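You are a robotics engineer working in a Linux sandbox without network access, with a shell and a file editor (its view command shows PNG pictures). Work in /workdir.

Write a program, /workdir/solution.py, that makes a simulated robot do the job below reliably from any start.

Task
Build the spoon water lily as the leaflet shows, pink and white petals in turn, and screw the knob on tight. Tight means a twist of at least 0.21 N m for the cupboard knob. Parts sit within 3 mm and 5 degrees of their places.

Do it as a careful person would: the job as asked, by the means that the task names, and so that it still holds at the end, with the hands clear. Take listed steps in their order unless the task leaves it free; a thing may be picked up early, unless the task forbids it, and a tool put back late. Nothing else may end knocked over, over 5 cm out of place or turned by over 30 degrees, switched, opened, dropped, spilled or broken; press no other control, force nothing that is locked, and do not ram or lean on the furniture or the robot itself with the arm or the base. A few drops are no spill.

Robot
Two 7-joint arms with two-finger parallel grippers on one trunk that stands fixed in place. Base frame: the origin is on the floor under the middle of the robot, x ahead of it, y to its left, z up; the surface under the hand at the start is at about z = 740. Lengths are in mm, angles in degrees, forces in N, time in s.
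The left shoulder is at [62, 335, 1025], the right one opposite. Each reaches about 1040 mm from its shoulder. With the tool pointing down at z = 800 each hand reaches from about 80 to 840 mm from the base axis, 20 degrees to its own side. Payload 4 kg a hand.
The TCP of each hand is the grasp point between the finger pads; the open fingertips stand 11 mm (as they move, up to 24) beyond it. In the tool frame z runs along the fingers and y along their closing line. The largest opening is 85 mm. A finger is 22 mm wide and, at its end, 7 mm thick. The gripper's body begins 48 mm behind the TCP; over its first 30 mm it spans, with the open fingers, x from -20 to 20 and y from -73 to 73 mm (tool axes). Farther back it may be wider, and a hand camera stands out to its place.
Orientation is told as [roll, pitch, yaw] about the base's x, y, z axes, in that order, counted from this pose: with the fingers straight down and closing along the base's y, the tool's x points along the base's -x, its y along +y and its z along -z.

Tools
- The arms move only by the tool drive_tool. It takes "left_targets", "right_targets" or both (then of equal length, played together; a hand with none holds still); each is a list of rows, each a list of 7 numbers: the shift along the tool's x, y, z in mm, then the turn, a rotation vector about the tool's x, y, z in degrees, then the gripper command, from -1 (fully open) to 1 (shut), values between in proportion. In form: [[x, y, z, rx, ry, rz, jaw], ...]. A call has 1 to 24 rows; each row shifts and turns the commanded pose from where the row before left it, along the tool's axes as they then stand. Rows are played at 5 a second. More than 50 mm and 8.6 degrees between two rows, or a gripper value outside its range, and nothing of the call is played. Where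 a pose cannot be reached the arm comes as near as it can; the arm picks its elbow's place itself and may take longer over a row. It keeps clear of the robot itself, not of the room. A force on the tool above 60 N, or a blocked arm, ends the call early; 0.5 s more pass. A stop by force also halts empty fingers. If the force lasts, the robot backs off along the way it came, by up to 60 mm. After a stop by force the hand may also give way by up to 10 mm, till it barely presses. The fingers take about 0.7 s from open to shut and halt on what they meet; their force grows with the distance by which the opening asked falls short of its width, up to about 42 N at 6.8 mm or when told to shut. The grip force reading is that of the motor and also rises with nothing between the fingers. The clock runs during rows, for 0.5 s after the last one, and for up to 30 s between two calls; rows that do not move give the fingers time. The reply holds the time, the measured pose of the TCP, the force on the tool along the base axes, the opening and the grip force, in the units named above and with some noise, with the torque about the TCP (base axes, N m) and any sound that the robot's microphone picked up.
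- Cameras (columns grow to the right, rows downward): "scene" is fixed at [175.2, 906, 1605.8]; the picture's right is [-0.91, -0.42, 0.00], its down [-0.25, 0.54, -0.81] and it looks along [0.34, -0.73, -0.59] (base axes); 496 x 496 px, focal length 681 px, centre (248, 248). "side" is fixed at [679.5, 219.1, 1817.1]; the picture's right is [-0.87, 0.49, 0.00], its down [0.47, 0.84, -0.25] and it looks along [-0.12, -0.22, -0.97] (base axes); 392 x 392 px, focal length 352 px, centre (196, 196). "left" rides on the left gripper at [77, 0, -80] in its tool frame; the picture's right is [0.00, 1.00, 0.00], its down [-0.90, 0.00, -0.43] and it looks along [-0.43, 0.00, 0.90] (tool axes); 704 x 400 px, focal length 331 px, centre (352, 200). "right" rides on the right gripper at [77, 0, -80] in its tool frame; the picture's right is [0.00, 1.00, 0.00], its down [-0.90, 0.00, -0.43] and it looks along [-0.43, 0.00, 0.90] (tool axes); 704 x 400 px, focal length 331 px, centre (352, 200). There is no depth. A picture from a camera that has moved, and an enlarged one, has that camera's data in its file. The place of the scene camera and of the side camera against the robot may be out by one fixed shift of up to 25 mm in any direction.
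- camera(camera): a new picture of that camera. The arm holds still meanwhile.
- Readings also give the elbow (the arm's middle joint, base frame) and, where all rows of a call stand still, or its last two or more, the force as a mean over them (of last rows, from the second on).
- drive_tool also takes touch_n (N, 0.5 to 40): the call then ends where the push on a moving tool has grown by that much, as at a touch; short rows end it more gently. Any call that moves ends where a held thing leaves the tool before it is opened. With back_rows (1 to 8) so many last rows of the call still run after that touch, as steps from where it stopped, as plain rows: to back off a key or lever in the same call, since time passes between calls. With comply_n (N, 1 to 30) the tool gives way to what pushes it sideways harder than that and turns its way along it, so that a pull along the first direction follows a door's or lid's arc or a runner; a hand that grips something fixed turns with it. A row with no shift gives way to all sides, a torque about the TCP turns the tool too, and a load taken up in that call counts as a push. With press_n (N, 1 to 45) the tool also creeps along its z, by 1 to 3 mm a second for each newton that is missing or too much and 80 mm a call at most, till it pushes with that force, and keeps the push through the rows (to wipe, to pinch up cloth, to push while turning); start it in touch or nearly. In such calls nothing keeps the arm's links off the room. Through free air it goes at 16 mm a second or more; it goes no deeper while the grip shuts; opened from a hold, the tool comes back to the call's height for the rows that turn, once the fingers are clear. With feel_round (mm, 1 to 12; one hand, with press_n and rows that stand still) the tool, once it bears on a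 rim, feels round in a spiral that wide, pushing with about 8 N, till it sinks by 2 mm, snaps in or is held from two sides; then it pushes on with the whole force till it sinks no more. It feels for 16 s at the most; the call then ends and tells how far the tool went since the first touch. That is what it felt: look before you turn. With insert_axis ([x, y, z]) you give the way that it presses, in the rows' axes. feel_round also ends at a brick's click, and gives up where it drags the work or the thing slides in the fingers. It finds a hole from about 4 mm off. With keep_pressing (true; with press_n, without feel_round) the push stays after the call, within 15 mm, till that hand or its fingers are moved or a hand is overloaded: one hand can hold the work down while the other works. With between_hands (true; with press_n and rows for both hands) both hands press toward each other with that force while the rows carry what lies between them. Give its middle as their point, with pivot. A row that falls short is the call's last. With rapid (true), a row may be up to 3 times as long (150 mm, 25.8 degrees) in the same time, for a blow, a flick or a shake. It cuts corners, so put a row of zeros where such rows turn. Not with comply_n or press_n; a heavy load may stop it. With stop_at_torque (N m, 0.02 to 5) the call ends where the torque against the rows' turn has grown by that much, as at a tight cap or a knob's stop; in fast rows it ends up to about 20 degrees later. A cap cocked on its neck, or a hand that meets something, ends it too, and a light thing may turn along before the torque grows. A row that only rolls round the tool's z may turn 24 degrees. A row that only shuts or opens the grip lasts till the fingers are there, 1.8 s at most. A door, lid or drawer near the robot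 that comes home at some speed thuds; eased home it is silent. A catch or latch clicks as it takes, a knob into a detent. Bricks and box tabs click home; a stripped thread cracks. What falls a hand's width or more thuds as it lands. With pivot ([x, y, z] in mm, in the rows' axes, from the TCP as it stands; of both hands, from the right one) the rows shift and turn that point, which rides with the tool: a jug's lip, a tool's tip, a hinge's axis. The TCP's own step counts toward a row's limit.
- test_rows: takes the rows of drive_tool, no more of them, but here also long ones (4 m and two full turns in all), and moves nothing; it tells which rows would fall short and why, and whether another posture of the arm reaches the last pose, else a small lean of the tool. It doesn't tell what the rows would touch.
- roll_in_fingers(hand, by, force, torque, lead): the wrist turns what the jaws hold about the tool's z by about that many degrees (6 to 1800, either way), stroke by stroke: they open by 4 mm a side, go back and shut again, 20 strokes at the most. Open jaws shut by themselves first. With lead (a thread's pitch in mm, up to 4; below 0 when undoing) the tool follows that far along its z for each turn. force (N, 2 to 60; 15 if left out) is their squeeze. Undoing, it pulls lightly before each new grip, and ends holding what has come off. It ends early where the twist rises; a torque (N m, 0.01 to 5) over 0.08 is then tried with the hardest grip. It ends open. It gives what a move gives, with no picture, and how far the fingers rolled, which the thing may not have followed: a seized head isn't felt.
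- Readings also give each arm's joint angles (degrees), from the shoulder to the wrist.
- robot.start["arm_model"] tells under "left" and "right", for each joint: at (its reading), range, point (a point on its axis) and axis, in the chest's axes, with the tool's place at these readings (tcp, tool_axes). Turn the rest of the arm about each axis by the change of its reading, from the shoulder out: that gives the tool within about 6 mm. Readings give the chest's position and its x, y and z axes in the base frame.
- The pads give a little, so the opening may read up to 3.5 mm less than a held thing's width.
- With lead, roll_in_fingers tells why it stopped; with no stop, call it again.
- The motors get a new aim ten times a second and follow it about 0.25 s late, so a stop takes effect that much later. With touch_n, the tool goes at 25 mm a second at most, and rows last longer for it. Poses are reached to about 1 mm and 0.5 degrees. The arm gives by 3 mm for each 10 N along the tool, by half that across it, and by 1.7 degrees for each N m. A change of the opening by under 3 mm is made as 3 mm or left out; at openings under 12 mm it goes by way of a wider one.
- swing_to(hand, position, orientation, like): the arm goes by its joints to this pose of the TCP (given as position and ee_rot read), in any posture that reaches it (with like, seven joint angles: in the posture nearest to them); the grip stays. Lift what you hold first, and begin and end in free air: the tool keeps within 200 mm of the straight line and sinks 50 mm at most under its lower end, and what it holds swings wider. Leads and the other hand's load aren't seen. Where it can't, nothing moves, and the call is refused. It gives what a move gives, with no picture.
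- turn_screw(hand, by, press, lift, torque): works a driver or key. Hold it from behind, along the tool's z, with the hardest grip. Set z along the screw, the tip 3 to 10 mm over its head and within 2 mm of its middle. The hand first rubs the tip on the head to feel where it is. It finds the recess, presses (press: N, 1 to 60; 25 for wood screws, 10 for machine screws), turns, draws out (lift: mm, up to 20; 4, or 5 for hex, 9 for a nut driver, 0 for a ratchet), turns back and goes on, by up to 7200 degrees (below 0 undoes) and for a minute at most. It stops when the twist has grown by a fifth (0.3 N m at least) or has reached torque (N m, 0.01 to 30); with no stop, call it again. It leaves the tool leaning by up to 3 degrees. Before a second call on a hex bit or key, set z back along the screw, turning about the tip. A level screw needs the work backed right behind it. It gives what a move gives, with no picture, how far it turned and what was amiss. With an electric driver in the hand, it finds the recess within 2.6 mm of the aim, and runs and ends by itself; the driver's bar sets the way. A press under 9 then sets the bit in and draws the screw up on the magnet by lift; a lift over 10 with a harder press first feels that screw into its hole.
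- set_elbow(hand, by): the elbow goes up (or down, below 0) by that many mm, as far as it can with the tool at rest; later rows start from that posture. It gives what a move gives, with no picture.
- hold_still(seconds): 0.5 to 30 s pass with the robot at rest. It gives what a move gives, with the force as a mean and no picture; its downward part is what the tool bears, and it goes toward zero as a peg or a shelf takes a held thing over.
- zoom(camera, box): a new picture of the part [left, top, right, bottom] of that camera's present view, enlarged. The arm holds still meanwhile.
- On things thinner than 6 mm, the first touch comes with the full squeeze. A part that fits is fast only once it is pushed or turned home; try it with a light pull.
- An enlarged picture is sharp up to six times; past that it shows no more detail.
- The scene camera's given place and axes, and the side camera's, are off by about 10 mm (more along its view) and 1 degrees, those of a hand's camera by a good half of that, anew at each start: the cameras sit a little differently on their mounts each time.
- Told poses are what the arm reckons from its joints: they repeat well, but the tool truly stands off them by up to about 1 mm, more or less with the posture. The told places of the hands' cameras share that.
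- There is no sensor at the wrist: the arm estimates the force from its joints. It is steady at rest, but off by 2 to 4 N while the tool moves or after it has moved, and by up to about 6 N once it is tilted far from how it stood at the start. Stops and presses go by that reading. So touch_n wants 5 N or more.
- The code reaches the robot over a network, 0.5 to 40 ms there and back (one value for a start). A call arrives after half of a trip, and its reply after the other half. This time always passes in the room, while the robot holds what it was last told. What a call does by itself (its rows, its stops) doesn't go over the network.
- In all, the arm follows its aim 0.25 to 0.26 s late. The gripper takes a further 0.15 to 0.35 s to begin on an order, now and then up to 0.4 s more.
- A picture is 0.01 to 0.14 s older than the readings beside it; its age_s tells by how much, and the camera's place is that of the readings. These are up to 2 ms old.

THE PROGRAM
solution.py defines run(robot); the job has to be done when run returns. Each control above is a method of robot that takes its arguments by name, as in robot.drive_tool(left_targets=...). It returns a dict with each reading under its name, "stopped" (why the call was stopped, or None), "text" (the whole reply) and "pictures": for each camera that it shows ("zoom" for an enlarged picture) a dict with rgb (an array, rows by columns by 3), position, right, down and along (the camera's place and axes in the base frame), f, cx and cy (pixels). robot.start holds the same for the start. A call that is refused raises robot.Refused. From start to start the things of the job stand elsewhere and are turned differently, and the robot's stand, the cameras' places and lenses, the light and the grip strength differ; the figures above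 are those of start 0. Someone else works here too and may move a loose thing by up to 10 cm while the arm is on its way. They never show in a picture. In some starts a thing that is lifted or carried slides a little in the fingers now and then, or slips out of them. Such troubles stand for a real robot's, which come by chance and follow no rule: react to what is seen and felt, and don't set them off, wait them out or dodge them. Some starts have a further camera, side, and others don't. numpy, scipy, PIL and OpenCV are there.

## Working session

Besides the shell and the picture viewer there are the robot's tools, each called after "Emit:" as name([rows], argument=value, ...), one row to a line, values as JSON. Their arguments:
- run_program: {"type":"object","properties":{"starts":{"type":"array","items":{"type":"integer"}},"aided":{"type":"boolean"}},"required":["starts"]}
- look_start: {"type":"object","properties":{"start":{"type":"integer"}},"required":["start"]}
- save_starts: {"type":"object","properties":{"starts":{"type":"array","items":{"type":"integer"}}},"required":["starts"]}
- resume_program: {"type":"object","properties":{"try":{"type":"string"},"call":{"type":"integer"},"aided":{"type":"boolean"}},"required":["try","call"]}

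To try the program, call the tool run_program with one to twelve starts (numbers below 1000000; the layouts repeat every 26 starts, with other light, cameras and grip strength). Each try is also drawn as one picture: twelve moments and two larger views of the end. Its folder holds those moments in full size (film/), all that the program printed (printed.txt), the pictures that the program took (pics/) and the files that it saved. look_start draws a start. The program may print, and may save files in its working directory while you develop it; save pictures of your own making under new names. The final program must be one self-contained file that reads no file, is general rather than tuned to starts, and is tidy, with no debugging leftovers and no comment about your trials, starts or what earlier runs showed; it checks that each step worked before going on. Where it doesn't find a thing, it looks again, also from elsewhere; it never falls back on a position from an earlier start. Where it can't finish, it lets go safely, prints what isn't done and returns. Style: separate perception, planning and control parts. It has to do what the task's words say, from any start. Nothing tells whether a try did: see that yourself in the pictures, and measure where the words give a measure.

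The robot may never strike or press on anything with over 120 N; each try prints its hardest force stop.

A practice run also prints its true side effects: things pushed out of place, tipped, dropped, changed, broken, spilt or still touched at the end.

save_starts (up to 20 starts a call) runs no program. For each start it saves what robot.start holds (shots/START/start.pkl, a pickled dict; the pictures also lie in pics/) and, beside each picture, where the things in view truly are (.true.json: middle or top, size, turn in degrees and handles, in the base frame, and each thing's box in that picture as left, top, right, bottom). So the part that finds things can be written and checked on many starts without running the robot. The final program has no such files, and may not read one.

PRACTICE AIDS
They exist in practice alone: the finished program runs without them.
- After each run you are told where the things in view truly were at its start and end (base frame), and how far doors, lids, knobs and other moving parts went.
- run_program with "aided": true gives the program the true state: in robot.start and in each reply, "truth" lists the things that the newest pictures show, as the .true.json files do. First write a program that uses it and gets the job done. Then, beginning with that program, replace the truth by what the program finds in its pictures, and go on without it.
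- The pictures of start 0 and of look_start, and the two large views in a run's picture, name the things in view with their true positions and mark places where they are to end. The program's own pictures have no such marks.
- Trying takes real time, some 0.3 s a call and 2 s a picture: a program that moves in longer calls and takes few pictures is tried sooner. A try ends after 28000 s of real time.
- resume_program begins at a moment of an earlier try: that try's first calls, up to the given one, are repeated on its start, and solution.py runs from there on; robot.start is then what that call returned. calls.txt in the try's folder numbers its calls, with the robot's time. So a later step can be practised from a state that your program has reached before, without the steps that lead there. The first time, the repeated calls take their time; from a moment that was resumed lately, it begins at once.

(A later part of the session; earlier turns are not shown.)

Emit:
run_program(starts=[0,2,4,9,11,21])

```text
start 0: the program ran to its end; ended at 44 s after 84 calls; force stops 0; side effects: none; picture: runs/021_start0/film.png
truly, at the start (base frame, mm): lily stand middle [654.0, -133.0, 795.0], turned -77.0 degrees; tart tin middle [396.0, -260.0, 748.0], turned -119.0 degrees; large hub middle [503.0, -536.0, 756.0], turned 174.0 degrees; soup spoon middle [414.0, 233.0, 743.0], turned -74.0 degrees; soup spoon middle [589.0, 327.0, 743.0], turned -172.0 degrees; soup spoon middle [501.0, -61.0, 743.0], turned -147.0 degrees; soup spoon middle [524.0, 128.0, 743.0], turned -85.0 degrees; soup spoon middle [662.0, 211.0, 763.0], turned -110.0 degrees; soup spoon middle [759.0, 260.0, 743.0], turned 110.0 degrees; soup spoon middle [822.0, 147.0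, 743.0], turned 163.0 degrees; soup spoon middle [736.0, 2.0, 743.0], turned 116.0 degrees; small hub middle [479.0, -406.0, 761.0], turned -51.0 degrees; teaspoon middle [729.0, -423.0, 760.0], turned -156.0 degrees; teaspoon middle [721.0, -294.0, 760.0], turned -86.0 degrees; teaspoon middle [868.0, -415.0, 742.0], turned 50.0 degrees; teaspoon middle [768.0, -370.0, 742.0], turned 12.0 degrees
truly, at the end (base frame, mm): lily stand middle [654.0, -133.0, 795.0], turned -77.0 degrees; tart tin middle [396.0, -260.0, 748.0], turned -119.0 degrees; large hub middle [503.0, -536.0, 756.0], turned 174.0 degrees; soup spoon middle [414.0, 233.0, 743.0], turned -74.0 degrees; soup spoon middle [589.0, 327.0, 743.0], turned -172.0 degrees; soup spoon middle [501.0, -61.0, 743.0], turned -147.0 degrees; soup spoon middle [524.0, 128.0, 743.0], turned -85.0 degrees; soup spoon middle [662.0, 211.0, 763.0], turned -110.0 degrees; soup spoon middle [759.0, 260.0, 743.0], turned 110.0 degrees; soup spoon middle [822.0, 147.0, 743.0], turned 163.0 degrees; soup spoon middle [736.0, 2.0, 743.0], turned 116.0 degrees; small hub middle [479.0, -406.0, 761.0], turned -51.0 degrees; teaspoon middle [729.0, -423.0, 760.0], turned -156.0 degrees; teaspoon middle [721.0, -294.0, 760.0], turned -86.0 degrees; teaspoon middle [868.0, -415.0, 742.0], turned 50.0 degrees; teaspoon middle [768.0, -370.0, 742.0], turned 12.0 degrees

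start 2: the program ran to its end; ended at 49 s after 85 calls; force stops 0; side effects: none; picture: runs/021_start2/film.png
truly, at the start (base frame, mm): lily stand middle [659.0, -71.0, 795.0], turned -118.0 degrees; tart tin middle [523.0, -287.0, 748.0], turned -90.0 degrees; large hub middle [697.0, -465.0, 756.0], turned 25.0 degrees; soup spoon middle [605.0, 354.0, 743.0], turned -7.0 degrees; soup spoon middle [781.0, 222.0, 743.0], turned -26.0 degrees; soup spoon middle [698.0, 305.0, 743.0], turned -89.0 degrees; soup spoon middle [693.0, 61.0, 743.0], turned 68.0 degrees; soup spoon middle [833.0, 288.0, 743.0], turned 61.0 degrees; soup spoon middle [344.0, 362.0, 743.0], turned -61.0 degrees; soup spoon middle [648.0, 181.0, 767.0], turned -8.0 degrees; soup spoon middle [461.0, 92.0, 743.0], turned -148.0 degrees; small hub middle [551.0, -419.0, 761.0], turned 43.0 degrees; teaspoon middle [369.0, 17.0, 742.0], turned -82.0 degrees; teaspoon middle [479.0, -132.0, 742.0], turned 132.0 degrees; teaspoon middle [710.0, -213.0, 760.0], turned -106.0 degrees; teaspoon middle [926.0, -342.0, 742.0], turned -126.0 degrees
truly, at the end (base frame, mm): lily stand middle [659.0, -71.0, 795.0], turned -118.0 degrees; tart tin middle [523.0, -287.0, 748.0], turned -90.0 degrees; large hub middle [697.0, -465.0, 756.0], turned 25.0 degrees; soup spoon middle [605.0, 354.0, 743.0], turned -7.0 degrees; soup spoon middle [781.0, 222.0, 743.0], turned -26.0 degrees; soup spoon middle [698.0, 305.0, 743.0], turned -89.0 degrees; soup spoon middle [693.0, 61.0, 743.0], turned 68.0 degrees; soup spoon middle [833.0, 288.0, 743.0], turned 61.0 degrees; soup spoon middle [344.0, 362.0, 743.0], turned -61.0 degrees; soup spoon middle [648.0, 181.0,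 767.0], turned -8.0 degrees; soup spoon middle [461.0, 92.0, 743.0], turned -148.0 degrees; small hub middle [551.0, -419.0, 761.0], turned 43.0 degrees; teaspoon middle [369.0, 17.0, 742.0], turned -82.0 degrees; teaspoon middle [479.0, -132.0, 742.0], turned 132.0 degrees; teaspoon middle [710.0, -213.0, 760.0], turned -106.0 degrees; teaspoon middle [926.0, -342.0, 742.0], turned -126.0 degrees

start 4: the program ran to its end; ended at 51 s after 85 calls; force stops 0; side effects: none; picture: runs/021_start4/film.png
truly, at the start (base frame, mm): lily stand middle [579.0, -7.0, 795.0], turned 80.0 degrees; tart tin middle [447.0, -316.0, 748.0], turned 88.0 degrees; large hub middle [503.0, -469.0, 756.0], turned -171.0 degrees; soup spoon middle [605.0, 303.0, 767.0], turned 173.0 degrees; soup spoon middle [377.0, 258.0, 743.0], turned 48.0 degrees; soup spoon middle [402.0, -43.0, 743.0], turned -137.0 degrees; soup spoon middle [569.0, 190.0, 743.0], turned 64.0 degrees; soup spoon middle [767.0, 318.0, 743.0], turned 13.0 degrees; soup spoon middle [526.0, 100.0, 743.0], turned 174.0 degrees; soup spoon middle [795.0, 258.0, 743.0], turned -37.0 degrees; soup spoon middle [622.0, 441.0, 743.0], turned -126.0 degrees; small hub middle [749.0, -467.0, 761.0], turned -134.0 degrees; teaspoon middle [584.0, -336.0, 750.0], turned -77.0 degrees; teaspoon middle [708.0, -11.0, 742.0], turned 94.0 degrees; teaspoon middle [520.0, -179.0, 742.0], turned -12.0 degrees; teaspoon middle [665.0, -158.0, 742.0], turned -47.0 degrees
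truly, at the end (base frame, mm): lily stand middle [579.0, -7.0, 795.0], turned 80.0 degrees; tart tin middle [447.0, -316.0, 748.0], turned 88.0 degrees; large hub middle [503.0, -469.0, 756.0], turned -171.0 degrees; soup spoon middle [605.0, 303.0, 767.0], turned 173.0 degrees; soup spoon middle [377.0, 258.0, 743.0], turned 48.0 degrees; soup spoon middle [402.0, -43.0, 743.0], turned -137.0 degrees; soup spoon middle [569.0, 190.0, 743.0], turned 64.0 degrees; soup spoon middle [767.0, 318.0, 743.0], turned 13.0 degrees; soup spoon middle [526.0, 100.0, 743.0], turned 174.0 degrees; soup spoon middle [795.0, 258.0, 743.0], turned -37.0 degrees; soup spoon middle [622.0, 441.0, 743.0], turned -126.0 degrees; small hub middle [749.0, -467.0, 761.0], turned -134.0 degrees; teaspoon middle [584.0, -336.0, 750.0], turned -77.0 degrees; teaspoon middle [708.0, -11.0, 742.0], turned 94.0 degrees; teaspoon middle [520.0, -179.0, 742.0], turned -12.0 degrees; teaspoon middle [665.0, -158.0, 742.0], turned -47.0 degrees

start 9: the program ran to its end; ended at 51 s after 85 calls; force stops 0; side effects: none; picture: runs/021_start9/film.png
truly, at the start (base frame, mm): lily stand middle [490.0, -52.0, 795.0], turned 85.0 degrees; tart tin middle [563.0, -292.0, 748.0], turned -83.0 degrees; large hub middle [590.0, -421.0, 756.0], turned -101.0 degrees; soup spoon middle [818.0, 337.0, 743.0], turned -115.0 degrees; soup spoon middle [449.0, 360.0, 743.0], turned 109.0 degrees; soup spoon middle [413.0, 54.0, 743.0], turned 93.0 degrees; soup spoon middle [570.0, 183.0, 761.0], turned -47.0 degrees; soup spoon middle [661.0, 439.0, 743.0], turned -63.0 degrees; soup spoon middle [418.0, 309.0, 743.0], turned -53.0 degrees; soup spoon middle [675.0, 171.0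, 743.0], turned 59.0 degrees; soup spoon middle [616.0, 74.0, 743.0], turned -43.0 degrees; small hub middle [539.0, -537.0, 761.0], turned -179.0 degrees; teaspoon middle [621.0, -54.0, 742.0], turned -18.0 degrees; teaspoon middle [554.0, -206.0, 742.0], turned 110.0 degrees; teaspoon middle [830.0, -432.0, 742.0], turned -115.0 degrees; teaspoon middle [926.0, -324.0, 742.0], turned -150.0 degrees
truly, at the end (base frame, mm): lily stand middle [490.0, -52.0, 795.0], turned 85.0 degrees; tart tin middle [563.0, -292.0, 748.0], turned -83.0 degrees; large hub middle [590.0, -421.0, 756.0], turned -101.0 degrees; soup spoon middle [818.0, 337.0, 743.0], turned -115.0 degrees; soup spoon middle [449.0, 360.0, 743.0], turned 109.0 degrees; soup spoon middle [413.0, 54.0, 743.0], turned 93.0 degrees; soup spoon middle [570.0, 183.0, 761.0], turned -47.0 degrees; soup spoon middle [661.0, 439.0, 743.0], turned -63.0 degrees; soup spoon middle [418.0, 309.0, 743.0], turned -53.0 degrees; soup spoon middle [675.0, 171.0, 743.0], turned 59.0 degrees; soup spoon middle [616.0, 74.0, 743.0], turned -43.0 degrees; small hub middle [539.0, -537.0, 761.0], turned -179.0 degrees; teaspoon middle [621.0, -54.0, 742.0], turned -18.0 degrees; teaspoon middle [830.0, -432.0, 742.0], turned -115.0 degrees; teaspoon middle [926.0, -324.0, 742.0], turned -150.0 degrees; teaspoon middle [838.0, -354.0, 742.0], turned -164.0 degrees

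start 11: the program ran to its end; ended at 50 s after 85 calls; force stops 0; side effects: none; picture: runs/021_start11/film.png
truly, at the start (base frame, mm): lily stand middle [746.0, 124.0, 795.0], turned 2.0 degrees; tart tin middle [600.0, -129.0, 748.0], turned 9.0 degrees; large hub middle [416.0, -201.0, 756.0], turned 19.0 degrees; soup spoon middle [510.0, 283.0, 743.0], turned -90.0 degrees; soup spoon middle [648.0, 141.0, 743.0], turned -89.0 degrees; soup spoon middle [546.0, 50.0, 743.0], turned 123.0 degrees; soup spoon middle [522.0, 392.0, 743.0], turned 129.0 degrees; soup spoon middle [779.0, 574.0, 743.0], turned -131.0 degrees; soup spoon middle [530.0, 160.0, 743.0], turned 176.0 degrees; soup spoon middle [588.0, 480.0, 743.0], turned 56.0 degrees; soup spoon middle [732.0, 235.0, 767.0], turned 0.0 degrees; small hub middle [852.0, -400.0, 761.0], turned 164.0 degrees; teaspoon middle [639.0, -307.0, 742.0], turned -34.0 degrees; teaspoon middle [712.0, -178.0, 760.0], turned -42.0 degrees; teaspoon middle [513.0, -41.0, 742.0], turned 33.0 degrees; teaspoon middle [754.0, 34.0, 742.0], turned -123.0 degrees
truly, at the end (base frame, mm): lily stand middle [746.0, 124.0, 795.0], turned 2.0 degrees; tart tin middle [600.0, -129.0, 748.0], turned 9.0 degrees; large hub middle [416.0, -201.0, 756.0], turned 19.0 degrees; soup spoon middle [510.0, 283.0, 743.0], turned -90.0 degrees; soup spoon middle [648.0, 141.0, 743.0], turned -89.0 degrees; soup spoon middle [546.0, 50.0, 743.0], turned 123.0 degrees; soup spoon middle [522.0, 392.0, 743.0], turned 129.0 degrees; soup spoon middle [779.0, 574.0, 743.0], turned -131.0 degrees; soup spoon middle [530.0, 160.0, 743.0], turned 176.0 degrees; soup spoon middle [588.0, 480.0, 743.0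], turned 56.0 degrees; soup spoon middle [732.0, 235.0, 767.0], turned 0.0 degrees; small hub middle [852.0, -400.0, 761.0], turned 164.0 degrees; teaspoon middle [639.0, -307.0, 742.0], turned -34.0 degrees; teaspoon middle [712.0, -178.0, 760.0], turned -42.0 degrees; teaspoon middle [513.0, -41.0, 742.0], turned 33.0 degrees; teaspoon middle [754.0, 34.0, 742.0], turned -123.0 degrees

start 21: the program ran to its end; ended at 49 s after 85 calls; force stops 0; side effects: none; picture: runs/021_start21/film.png
truly, at the start (base frame, mm): lily stand middle [625.0, -50.0, 795.0], turned -90.0 degrees; tart tin middle [479.0, -286.0, 748.0], turned 61.0 degrees; large hub middle [528.0, -473.0, 756.0], turned 87.0 degrees; soup spoon middle [507.0, 248.0, 743.0], turned -103.0 degrees; soup spoon middle [512.0, 50.0, 743.0], turned -87.0 degrees; soup spoon middle [593.0, 52.0, 743.0], turned 96.0 degrees; soup spoon middle [562.0, -153.0, 743.0], turned -166.0 degrees; soup spoon middle [556.0, 427.0, 743.0], turned 11.0 degrees; soup spoon middle [734.0, 341.0, 756.0], turned 173.0 degrees; soup spoon middle [857.0, 254.0, 743.0], turned -152.0 degrees; soup spoon middle [417.0, 93.0, 743.0], turned -96.0 degrees; small hub middle [627.0, -484.0, 761.0], turned -86.0 degrees; teaspoon middle [723.0, -183.0, 742.0], turned 50.0 degrees; teaspoon middle [608.0, -280.0, 750.0], turned -84.0 degrees; teaspoon middle [597.0, -398.0, 742.0], turned 90.0 degrees; teaspoon middle [665.0, -159.0, 742.0], turned 155.0 degrees
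truly, at the end (base frame, mm): lily stand middle [625.0, -50.0, 795.0], turned -90.0 degrees; tart tin middle [479.0, -286.0, 748.0], turned 61.0 degrees; large hub middle [528.0, -473.0, 756.0], turned 87.0 degrees; soup spoon middle [507.0, 248.0, 743.0], turned -103.0 degrees; soup spoon middle [512.0, 50.0, 743.0], turned -87.0 degrees; soup spoon middle [593.0, 52.0, 743.0], turned 96.0 degrees; soup spoon middle [562.0, -153.0, 743.0], turned -166.0 degrees; soup spoon middle [556.0, 427.0, 743.0], turned 11.0 degrees; soup spoon middle [734.0, 341.0, 756.0], turned 173.0 degrees; soup spoon middle [857.0, 254.0, 743.0], turned -152.0 degrees; soup spoon middle [417.0, 93.0, 743.0], turned -96.0 degrees; small hub middle [627.0, -484.0, 761.0], turned -86.0 degrees; teaspoon middle [723.0, -183.0, 742.0], turned 50.0 degrees; teaspoon middle [608.0, -280.0, 750.0], turned -84.0 degrees; teaspoon middle [597.0, -398.0, 742.0], turned 90.0 degrees; teaspoon middle [665.0, -159.0, 742.0], turned 155.0 degrees
```

```bash
cd /workdir; ls runs | tail -7; du -sh runs; df -h /workdir | tail -1
```

```text
020_start0
021_start0
021_start11
021_start2
021_start21
021_start4
021_start9
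704M	runs
/dev/vda        252G  2.2G   79G   3% /
```

```bash
cd /workdir && ls -la . src && wc -l src/*.py
```

```text
.:
total 224
drwxr-xr-x  8 agent agent  4096 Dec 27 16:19 .
drwxr-xr-x 22 root  root   4096 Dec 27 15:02 ..
-rw-r--r--  1 agent agent  1685 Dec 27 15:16 cal1.py
-rw-r--r--  1 agent agent   708 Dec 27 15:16 cal2.py
-rw-r--r--  1 agent agent  1234 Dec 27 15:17 cal3.py
-rw-r--r--  1 agent agent  1482 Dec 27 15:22 col1.py
-rw-r--r--  1 agent agent   582 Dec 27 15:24 dev.py
-rw-r--r--  1 agent agent   379 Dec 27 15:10 ex1.py
-rw-r--r--  1 agent agent  2725 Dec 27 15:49 ex10.py
-rw-r--r--  1 agent agent   645 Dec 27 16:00 ex11.py
-rw-r--r--  1 agent agent   529 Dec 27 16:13 ex12.py
-rw-r--r--  1 agent agent  1367 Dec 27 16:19 ex13.py
-rw-r--r--  1 agent agent  1283 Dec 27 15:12 ex2.py
-rw-r--r--  1 agent agent  1319 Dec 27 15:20 ex3.py
-rw-r--r--  1 agent agent  3134 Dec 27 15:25 ex4.py
-rw-r--r--  1 agent agent  2814 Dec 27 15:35 ex5.py
-rw-r--r--  1 agent agent  2341 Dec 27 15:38 ex5lib.py
-rw-r--r--  1 agent agent   978 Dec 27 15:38 ex6.py
-rw-r--r--  1 agent agent  3140 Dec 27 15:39 ex7.py
-rw-r--r--  1 agent agent  1892 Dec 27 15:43 ex8.py
-rw-r--r--  1 agent agent  1744 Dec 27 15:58 ex9.py
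-rw-r--r--  1 agent agent  2717 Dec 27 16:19 exb.py
-rw-r--r--  1 agent agent  5672 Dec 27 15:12 exlib.py
-rw-r--r--  1 agent agent  1198 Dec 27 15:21 grip1.py
-rw-r--r--  1 agent agent   430 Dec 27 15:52 m1.py
-rw-r--r--  1 agent agent  4449 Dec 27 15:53 m2.py
-rw-r--r--  1 agent agent  1610 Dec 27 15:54 m3.py
-rw-r--r--  1 agent agent  2154 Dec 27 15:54 m4.py
-rw-r--r--  1 agent agent  1330 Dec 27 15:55 m5.py
-rw-r--r--  1 agent agent  1511 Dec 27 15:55 m6.py
-rw-r--r--  1 agent agent   779 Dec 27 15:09 mont.py
drwxr-xr-x  2 agent agent  4096 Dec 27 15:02 pics
drwxr-xr-x 26 agent agent  4096 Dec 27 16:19 runs
-rw-r--r--  1 agent agent  2217 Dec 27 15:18 shape1.py
-rw-r--r--  1 agent agent  3769 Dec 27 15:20 shape2.py
-rw-r--r--  1 agent agent  1626 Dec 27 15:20 shape3.py
-rw-r--r--  1 agent agent  2047 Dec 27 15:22 shape4.py
drwxr-xr-x 28 agent agent  4096 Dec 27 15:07 shots
-rw-r--r--  1 agent agent   443 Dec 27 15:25 showlog.py
-rw-r--r--  1 agent agent 34882 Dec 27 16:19 solution.py
drwxr-xr-x  2 agent agent  4096 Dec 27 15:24 src
drwxr-xr-x  3 agent agent  4096 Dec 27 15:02 start0
-rw-r--r--  1 agent agent   482 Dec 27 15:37 t1.py
-rw-r--r--  1 agent agent   512 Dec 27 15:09 truth.py
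drwxr-xr-x  2 agent agent  4096 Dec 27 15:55 v

src:
total 48
drwxr-xr-x 2 agent agent 4096 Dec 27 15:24 .
drwxr-xr-x 8 agent agent 4096 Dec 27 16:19 ..
-rw-r--r-- 1 agent agent 7258 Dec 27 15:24 a_geometry.py
-rw-r--r-- 1 agent agent 6816 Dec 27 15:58 b_models.py
-rw-r--r-- 1 agent agent 7670 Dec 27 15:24 c_fit.py
-rw-r--r-- 1 agent agent 4856 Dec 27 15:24 e_arm.py
-rw-r--r-- 1 agent agent 4198 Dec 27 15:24 g_hand.py
  185 src/a_geometry.py
  132 src/b_models.py
  160 src/c_fit.py
   80 src/e_arm.py
   92 src/g_hand.py
  649 total
```

```bash
cd /workdir && cat src/a_geometry.py src/b_models.py
```

```text
import functools
import itertools
from dataclasses import dataclass, field

import cv2
import numpy as np
from scipy.optimize import least_squares
from scipy.spatial import ConvexHull
from scipy.spatial.transform import Rotation

# ======================================================================================
# Geometry: poses are 4 x 4 matrices, lengths are in mm, angles in degrees
# ======================================================================================

X, Y, Z = np.eye(3)
TOOL_DOWN = np.diag([-1.0, 1.0, -1.0, 1.0])


def unit(v):
    return v / np.maximum(np.linalg.norm(v, axis=-1, keepdims=True), 1e-9)


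def frame(rotation=np.eye(3), origin=(0, 0, 0)):
    pose = np.eye(4)
    pose[:3, :3], pose[:3, 3] = rotation, origin
    return pose


def shift(*xyz):
    return frame(origin=np.ravel(xyz))


def turn(axis, angle=1.0):
    """Turn about an axis by an angle, or by a rotation vector alone."""
    return frame(Rotation.from_rotvec(np.asarray(axis, float) * angle, degrees=True).as_matrix())


def inverse(pose):
    return frame(pose[:3, :3].T, -pose[:3, :3].T @ pose[:3, 3])


def place(pose, points):
    return np.asarray(points, float) @ pose[:3, :3].T + pose[:3, 3]


def rotation_vector(pose):
    return Rotation.from_matrix(pose[:3, :3]).as_rotvec(degrees=True)


def angle_between(a, b):
    return float(np.degrees(np.arccos(np.clip(unit(a) @ unit(b), -1, 1))))


def heading(v):
    return float(np.degrees(np.arctan2(v[1], v[0])))


def wrap(angle, period=360.0):
    return (angle + period / 2) % period - period / 2


def tilt_of(pose):
    return angle_between(pose[:3, 2], Z)


def blend(a, b, share):
    """The pose that share of the way from a to b."""
    pose = a @ turn(rotation_vector(inverse(a) @ b), share)
    pose[:3, 3] = a[:3, 3] + share * (b[:3, 3] - a[:3, 3])
    return pose


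def pose_from_reading(position, angles):
    return frame(Rotation.from_euler("xyz", angles, degrees=True).as_matrix(), position) @ TOOL_DOWN


def reading_from_pose(pose):
    angles = Rotation.from_matrix((pose @ TOOL_DOWN)[:3, :3]).as_euler("xyz", degrees=True)
    return pose[:3, 3].tolist(), angles.tolist()


def ring(radius, z, count=32):
    angles = np.linspace(0, 2 * np.pi, count, endpoint=False)
    return np.c_[radius * np.cos(angles), radius * np.sin(angles), np.full(count, float(z))]


def corners(xs, ys, zs):
    return np.array(list(itertools.product(xs, ys, zs)), float)


def along_segments(starts, ends, spacing):
    """Evenly spread points on segments, and for each the number of its segment."""
    lengths = np.linalg.norm(ends - starts, axis=1)
    reach = np.r_[0, np.cumsum(lengths)]
    at = np.arange(spacing / 2, reach[-1], spacing)
    index = np.searchsorted(reach, at) - 1
    share = (at - reach[index]) / lengths[index]
    return starts[index] + share[:, None] * (ends - starts)[index], index


class Convex:
    """A convex piece of a solid. Its tag tells what its edges look like; None hides them."""

    def __init__(self, points, tag=None, crease=50.0):
        hull = ConvexHull(points)
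        self.tag = tag
        self.points = hull.points[hull.vertices]
        self.planes = np.unique(hull.equations.round(5), axis=0)
        self.middle = (self.points.min(0) + self.points.max(0)) / 2
        self.radius = np.linalg.norm(self.points - self.middle, axis=1).max()
        face, corner = np.nonzero(hull.neighbors > np.arange(len(hull.neighbors))[:, None])
        sides = np.stack([hull.equations[face], hull.equations[hull.neighbors[face, corner]]], 1)
        bend = np.einsum("ij,ij->i", sides[:, 0, :3], sides[:, 1, :3])
        real = bend < 0.99999
        self.starts = hull.points[hull.simplices[face, (corner + 1) % 3]][real]
        self.ends = hull.points[hull.simplices[face, (corner + 2) % 3]][real]
        self.sides, self.sharp = sides[real], bend[real] < np.cos(np.radians(crease))

    def edges_seen_from(self, eye):
        """Masks of the outline's edges and of the sharp edges that face the eye."""
        facing = self.sides[..., :3] @ eye + self.sides[..., 3] > 0
        return facing[:, 0] != facing[:, 1], facing.all(1) & self.sharp

    def hides(self, points, eye, grow=0.0):
        """Whether the line of sight from each point to the eye passes through this piece."""
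        at_point = points @ self.planes[:, :3].T + self.planes[:, 3] - grow
        at_eye = self.planes[:, :3] @ eye + self.planes[:, 3] - grow
        with np.errstate(divide="ignore", invalid="ignore"):
            share = at_point / (at_point - at_eye)
        enters = np.where(at_point > 0, np.where(at_eye > 0, 2.0, share), 0.0).max(1)
        leaves = np.where((at_point <= 0) & (at_eye > 0), share, 1.0).min(1)
        return enters < leaves

    def distance(self, points):
        """A lower bound of each point's distance from the piece; below 0 inside it."""
        return (points @ self.planes[:, :3].T + self.planes[:, 3]).max(-1)


@dataclass
class Mark:
    """A closed line on a flat face, running anticlockwise about the face's normal."""
    line: np.ndarray
    tag: str = "hole"
    normal: np.ndarray = field(default_factory=lambda: Z)


class Solid:
    """A rigid thing: convex pieces and the marks on them."""

    def __init__(self, pieces, marks=()):
        self.pieces, self.marks = list(pieces), list(marks)
        self.points = np.vstack([piece.points for piece in self.pieces])
        self.middle = (self.points.min(0) + self.points.max(0)) / 2
        self.radius = np.linalg.norm(self.points - self.middle, axis=1).max()

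    def hides(self, points, eye, grow=0.0):
        return np.any([piece.hides(points, eye, grow) for piece in self.pieces], axis=0)

    def distance(self, points):
        return np.min([piece.distance(points) for piece in self.pieces], axis=0)

    def visible_edges(self, eye, spacing):
        """Points on the edges that the eye sees: place, direction, outward side and tag."""
        groups = []
        for piece in self.pieces:
            if piece.tag:
                for chosen, tag in zip(piece.edges_seen_from(eye), (piece.tag, "crease")):
                    if chosen.any():
                        outward = piece.sides[chosen, :, :3].sum(1)
                        groups.append((piece.starts[chosen], piece.ends[chosen], outward, tag, piece))
        for mark in self.marks:
            if unit(eye - mark.line[0]) @ mark.normal > 0.15:
                ends = np.roll(mark.line, -1, axis=0)
                groups.append((mark.line, ends, np.cross(ends - mark.line, mark.normal), mark.tag, None))
        found = [(np.zeros((0, 3)),) * 3 + (np.zeros(0, str),)]
        for starts, ends, outward, tag, owner in groups:
            points, index = along_segments(starts, ends, spacing * (0.6 if owner is None else 1.0))
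            seen = np.ones(len(points), bool)
            for piece in self.pieces:
                if piece is not owner:
                    seen &= ~piece.hides(points, eye, -0.05 if owner is None else 0.05)
            index = index[seen]
            found.append((points[seen], unit(ends - starts)[index], unit(outward)[index],
                          np.full(len(index), tag)))
        return tuple(np.concatenate(column) for column in zip(*found))


# ======================================================================================
# Shapes of the parts and of the hand
# ======================================================================================

def lathe(profile, tag=None, count=32, crease=170.0):
    return Convex(np.vstack([ring(radius, z, count) for radius, z in profile]), tag, crease)


def slot_mark(pose, width):
    """The mouth of a slot whose long side runs along the y axis of the pose."""
    return Mark(place(pose, np.array([[-1, -1, 0], [1, -1, 0], [1, 1, 0], [-1, 1, 0]]) * [1.8, width / 2, 0]))


class Hub(Solid):
    """A wooden disc with a ring of slots and a boss. The origin is in its bottom face."""

    FACE = 20.0

    def __init__(self, radius, boss, height, slots, slot_radius, slot_width):
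        self.height, self.boss = height, boss
        self.slots = [turn(Z, 360 / slots * k) @ shift(slot_radius, 0, self.FACE) for k in range(slots)]
        super().__init__(
            [lathe([(radius - 1, 0), (radius, 1), (radius, self.FACE - 1), (radius - 1, self.FACE)], "wood"),
             lathe([(boss, 1), (boss, height - 1), (boss - 1, height)], "wood")],
            [slot_mark(slot, slot_width) for slot in self.slots] + [Mark(ring(3.5, height, 24))])


class Spoon(Solid):
    """A spoon as it stands in a slot: the origin is the tang's tip, z runs up the tang and
    the bowl lies toward +x."""

    RISE, THICK = 13.5, 2.8

    def __init__(self, colour, width, bend, stem, waist, bowl):
        (waist_at, waist_width), (bowl_at, length, breadth, depth, proud) = waist, bowl
        self.colour, self.width, self.bend, self.bowl_size = colour, width, bend, (length, breadth)
        self.stem = shift(0, 0, bend) @ turn(Y, -self.RISE)
        self.bowl = self.stem @ shift(bowl_at + length / 2, 0, proud)
        wide, thick = [-width / 2, width / 2], [-self.THICK / 2, self.THICK / 2]
        narrow = [-waist_width / 2, waist_width / 2]
        tang = np.vstack([corners([-0.5, 0.5], [1.6 - width / 2, width / 2 - 1.6], [0]),
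                          corners(thick, wide, [2.7, bend - 1.0]),
                          place(self.stem, corners([0.8, 1.4], wide, thick[1:]))])
        root = np.vstack([corners([1.1], wide, thick), corners([waist_at + 0.2], narrow, thick)])
        neck = np.vstack([corners([stem], wide, thick), corners([waist_at - 0.2], narrow, thick)])
        egg = ring(1, 0, 28)
        egg[:, 1] *= 1 - 0.15 * egg[:, 0]
        egg *= [length / 2, breadth / 2, 0]
        shell = [egg] + [egg * share - [0, 0, 1.5 + depth * (1 - share ** 2)] for share in (1, 0.75, 0.4)]
        super().__init__([Convex(tang, "steel"), Convex(place(self.stem, root), "steel"),
                          Convex(place(self.stem, neck), "steel"),
                          Convex(place(self.bowl, np.vstack(shell)), colour)])


def rack_solid(length, columns, pitch, slot_width):
    places = [shift(x, (k - (columns - 1) / 2) * pitch, RACK_HEIGHT) for k in range(columns) for x in (-12, 12)]
    block = corners([-40, 40], [-length / 2, length / 2], [0, RACK_HEIGHT])
    return Solid([Convex(block, "grey")], [slot_mark(pose, slot_width) for pose in places])


def tin_solid():
    """A fluted wall round a floor with a hole."""
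    rim = ring(1, TIN_HEIGHT, 160)
    rim[:, :2] *= 56.0 + 1.1 * np.cos(np.linspace(0, 40 * np.pi, 160, endpoint=False))[:, None]
    stave = [(r, side * r * 0.268, z) for r, z in ((42, 0), (43, 0), (52, 15.3), (53, 15.3)) for side in (-1, 1)]
    wall = [Convex(place(turn(Z, angle), stave)) for angle in range(0, 360, 30)]
    marks = [Mark(rim, "green"), Mark(ring(43.2, TIN_FLOOR, 48), "plain"), Mark(ring(3.5, TIN_FLOOR, 24), "plain")]
    return Solid(wall + [lathe([(43, 0), (43, TIN_FLOOR - 0.2)], count=12)], marks)


def knob_solid():
    """Eight lobes on a short foot."""
    profile = [(7.6, 6), (16.1, 11.8), (16.2, 19.5), (11.6, 24.8), (2, KNOB_HEIGHT)]
    bar = np.vstack([ring(radius, z, 24) * [1, 0.62, 1] for radius, z in profile])
    return Solid([Convex(place(turn(Z, angle), bar), "orange", 170) for angle in range(0, 180, 45)]
                 + [lathe([(9, 0), (9, 1.6), (6.5, 6.5)], "orange")])


ROD_TOP, STAND_SEAT, RACK_HEIGHT = 111.0, 22.0, 22.5
TIN_FLOOR, TIN_HEIGHT, DISC_HEIGHT, KNOB_HEIGHT = 2.0, 16.0, 12.3, 26.0

SOUP_SPOON = dict(width=10.0, bend=20.0, stem=28.6, waist=(15.5, 7.1), bowl=(25.5, 55.8, 37.6, 7.5, 1.0))
SHAPES = {
    "stand": Solid([lathe([(59.7, 0), (59.7, 10.5), (56.4, 13)], "black", 48), lathe([(25, 2), (25, STAND_SEAT)]),
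                    lathe([(3, 5), (3, ROD_TOP - 1.2), (1.8, ROD_TOP)], "steel", 12)]),
    "tin": tin_solid(),
    "large hub": Hub(38.0, 15.0, 32.0, 8, 30.0, 11.0),
    "small hub": Hub(28.0, 12.0, 43.0, 6, 20.0, 9.0),
    "disc": Solid([lathe([(26, 0), (26, DISC_HEIGHT - 1.1), (24.9, DISC_HEIGHT)], "yellow", 48)],
                  [Mark(ring(3.5, DISC_HEIGHT, 24), "plain")]),
    "knob": knob_solid(),
    "pink spoon": Spoon("pink", **SOUP_SPOON),
    "white spoon": Spoon("white", **SOUP_SPOON),
    "teaspoon": Spoon("purple", 8.0, 19.3, 20.9, (11.8, 5.6), (18.0, 41.5, 27.9, 5.3, 0.7)),
    "long rack": rack_solid(230, 4, 60, 11),
    "short rack": rack_solid(146, 3, 52, 9),
}

CAMERA_MOUNT = shift(77, 0, -80) @ turn(Y, -25.4) @ turn(Z, 90)
WIDEST = 85.0


def fingertip(opening):
    """How far the fingertips stand beyond the TCP; they swing forward as they close."""
    return float(np.sqrt(57.5 ** 2 - (opening / 2 - 5.6) ** 2) - 33.0)


def prism(half_depth, outline):
    return np.array([(x, y, z) for x in (-half_depth, half_depth) for y, z in outline], float)


@functools.cache
def fingers_solid(opening):
    inner, tip = opening / 2, fingertip(opening)
    swing = opening / WIDEST
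    one_side = [corners([-11, 11], [inner, inner + 7], [tip - 38, tip]),
                corners([-9, 9], [inner + 6, inner + 13], [tip - 40, tip - 5]),
                prism(15, [(inner + 1, tip - 38), (inner + 14, tip - 36), (inner + 33, tip - 41),
                           (65 + 5 * swing, -58 - 25 * swing), (58 + 5 * swing, -72 - 21 * swing), (30, -88)]),
                prism(20, [(inner + 2, tip - 50), (inner + 13, tip - 44), (20, -84), (7, -78)])]
    return Solid([Convex(points * [1, side, 1]) for points in one_side for side in (-1, 1)])


HAND_BODY = Solid([
    Convex(prism(15, [(-17, -48), (17, -48), (-42, -80), (42, -80), (-36, -97), (36, -97)])),
    lathe([(40, -96), (40, -260)], count=12), lathe([(45, -250), (62, -290), (62, -330), (45, -360)], count=12),
    Convex(corners([-56, -30], [-17, 17], [-119, -78])),
    Convex(place(CAMERA_MOUNT, corners([-20, 20], [-15, 15], [-29, -3]))),
    Convex(np.vstack([corners([35], [-8, 8], [-125, -113]), corners([72], [-8, 8], [-109, -97])])),
    Convex(corners([30, 81], [-46, 46], [-161, -135]))])
```

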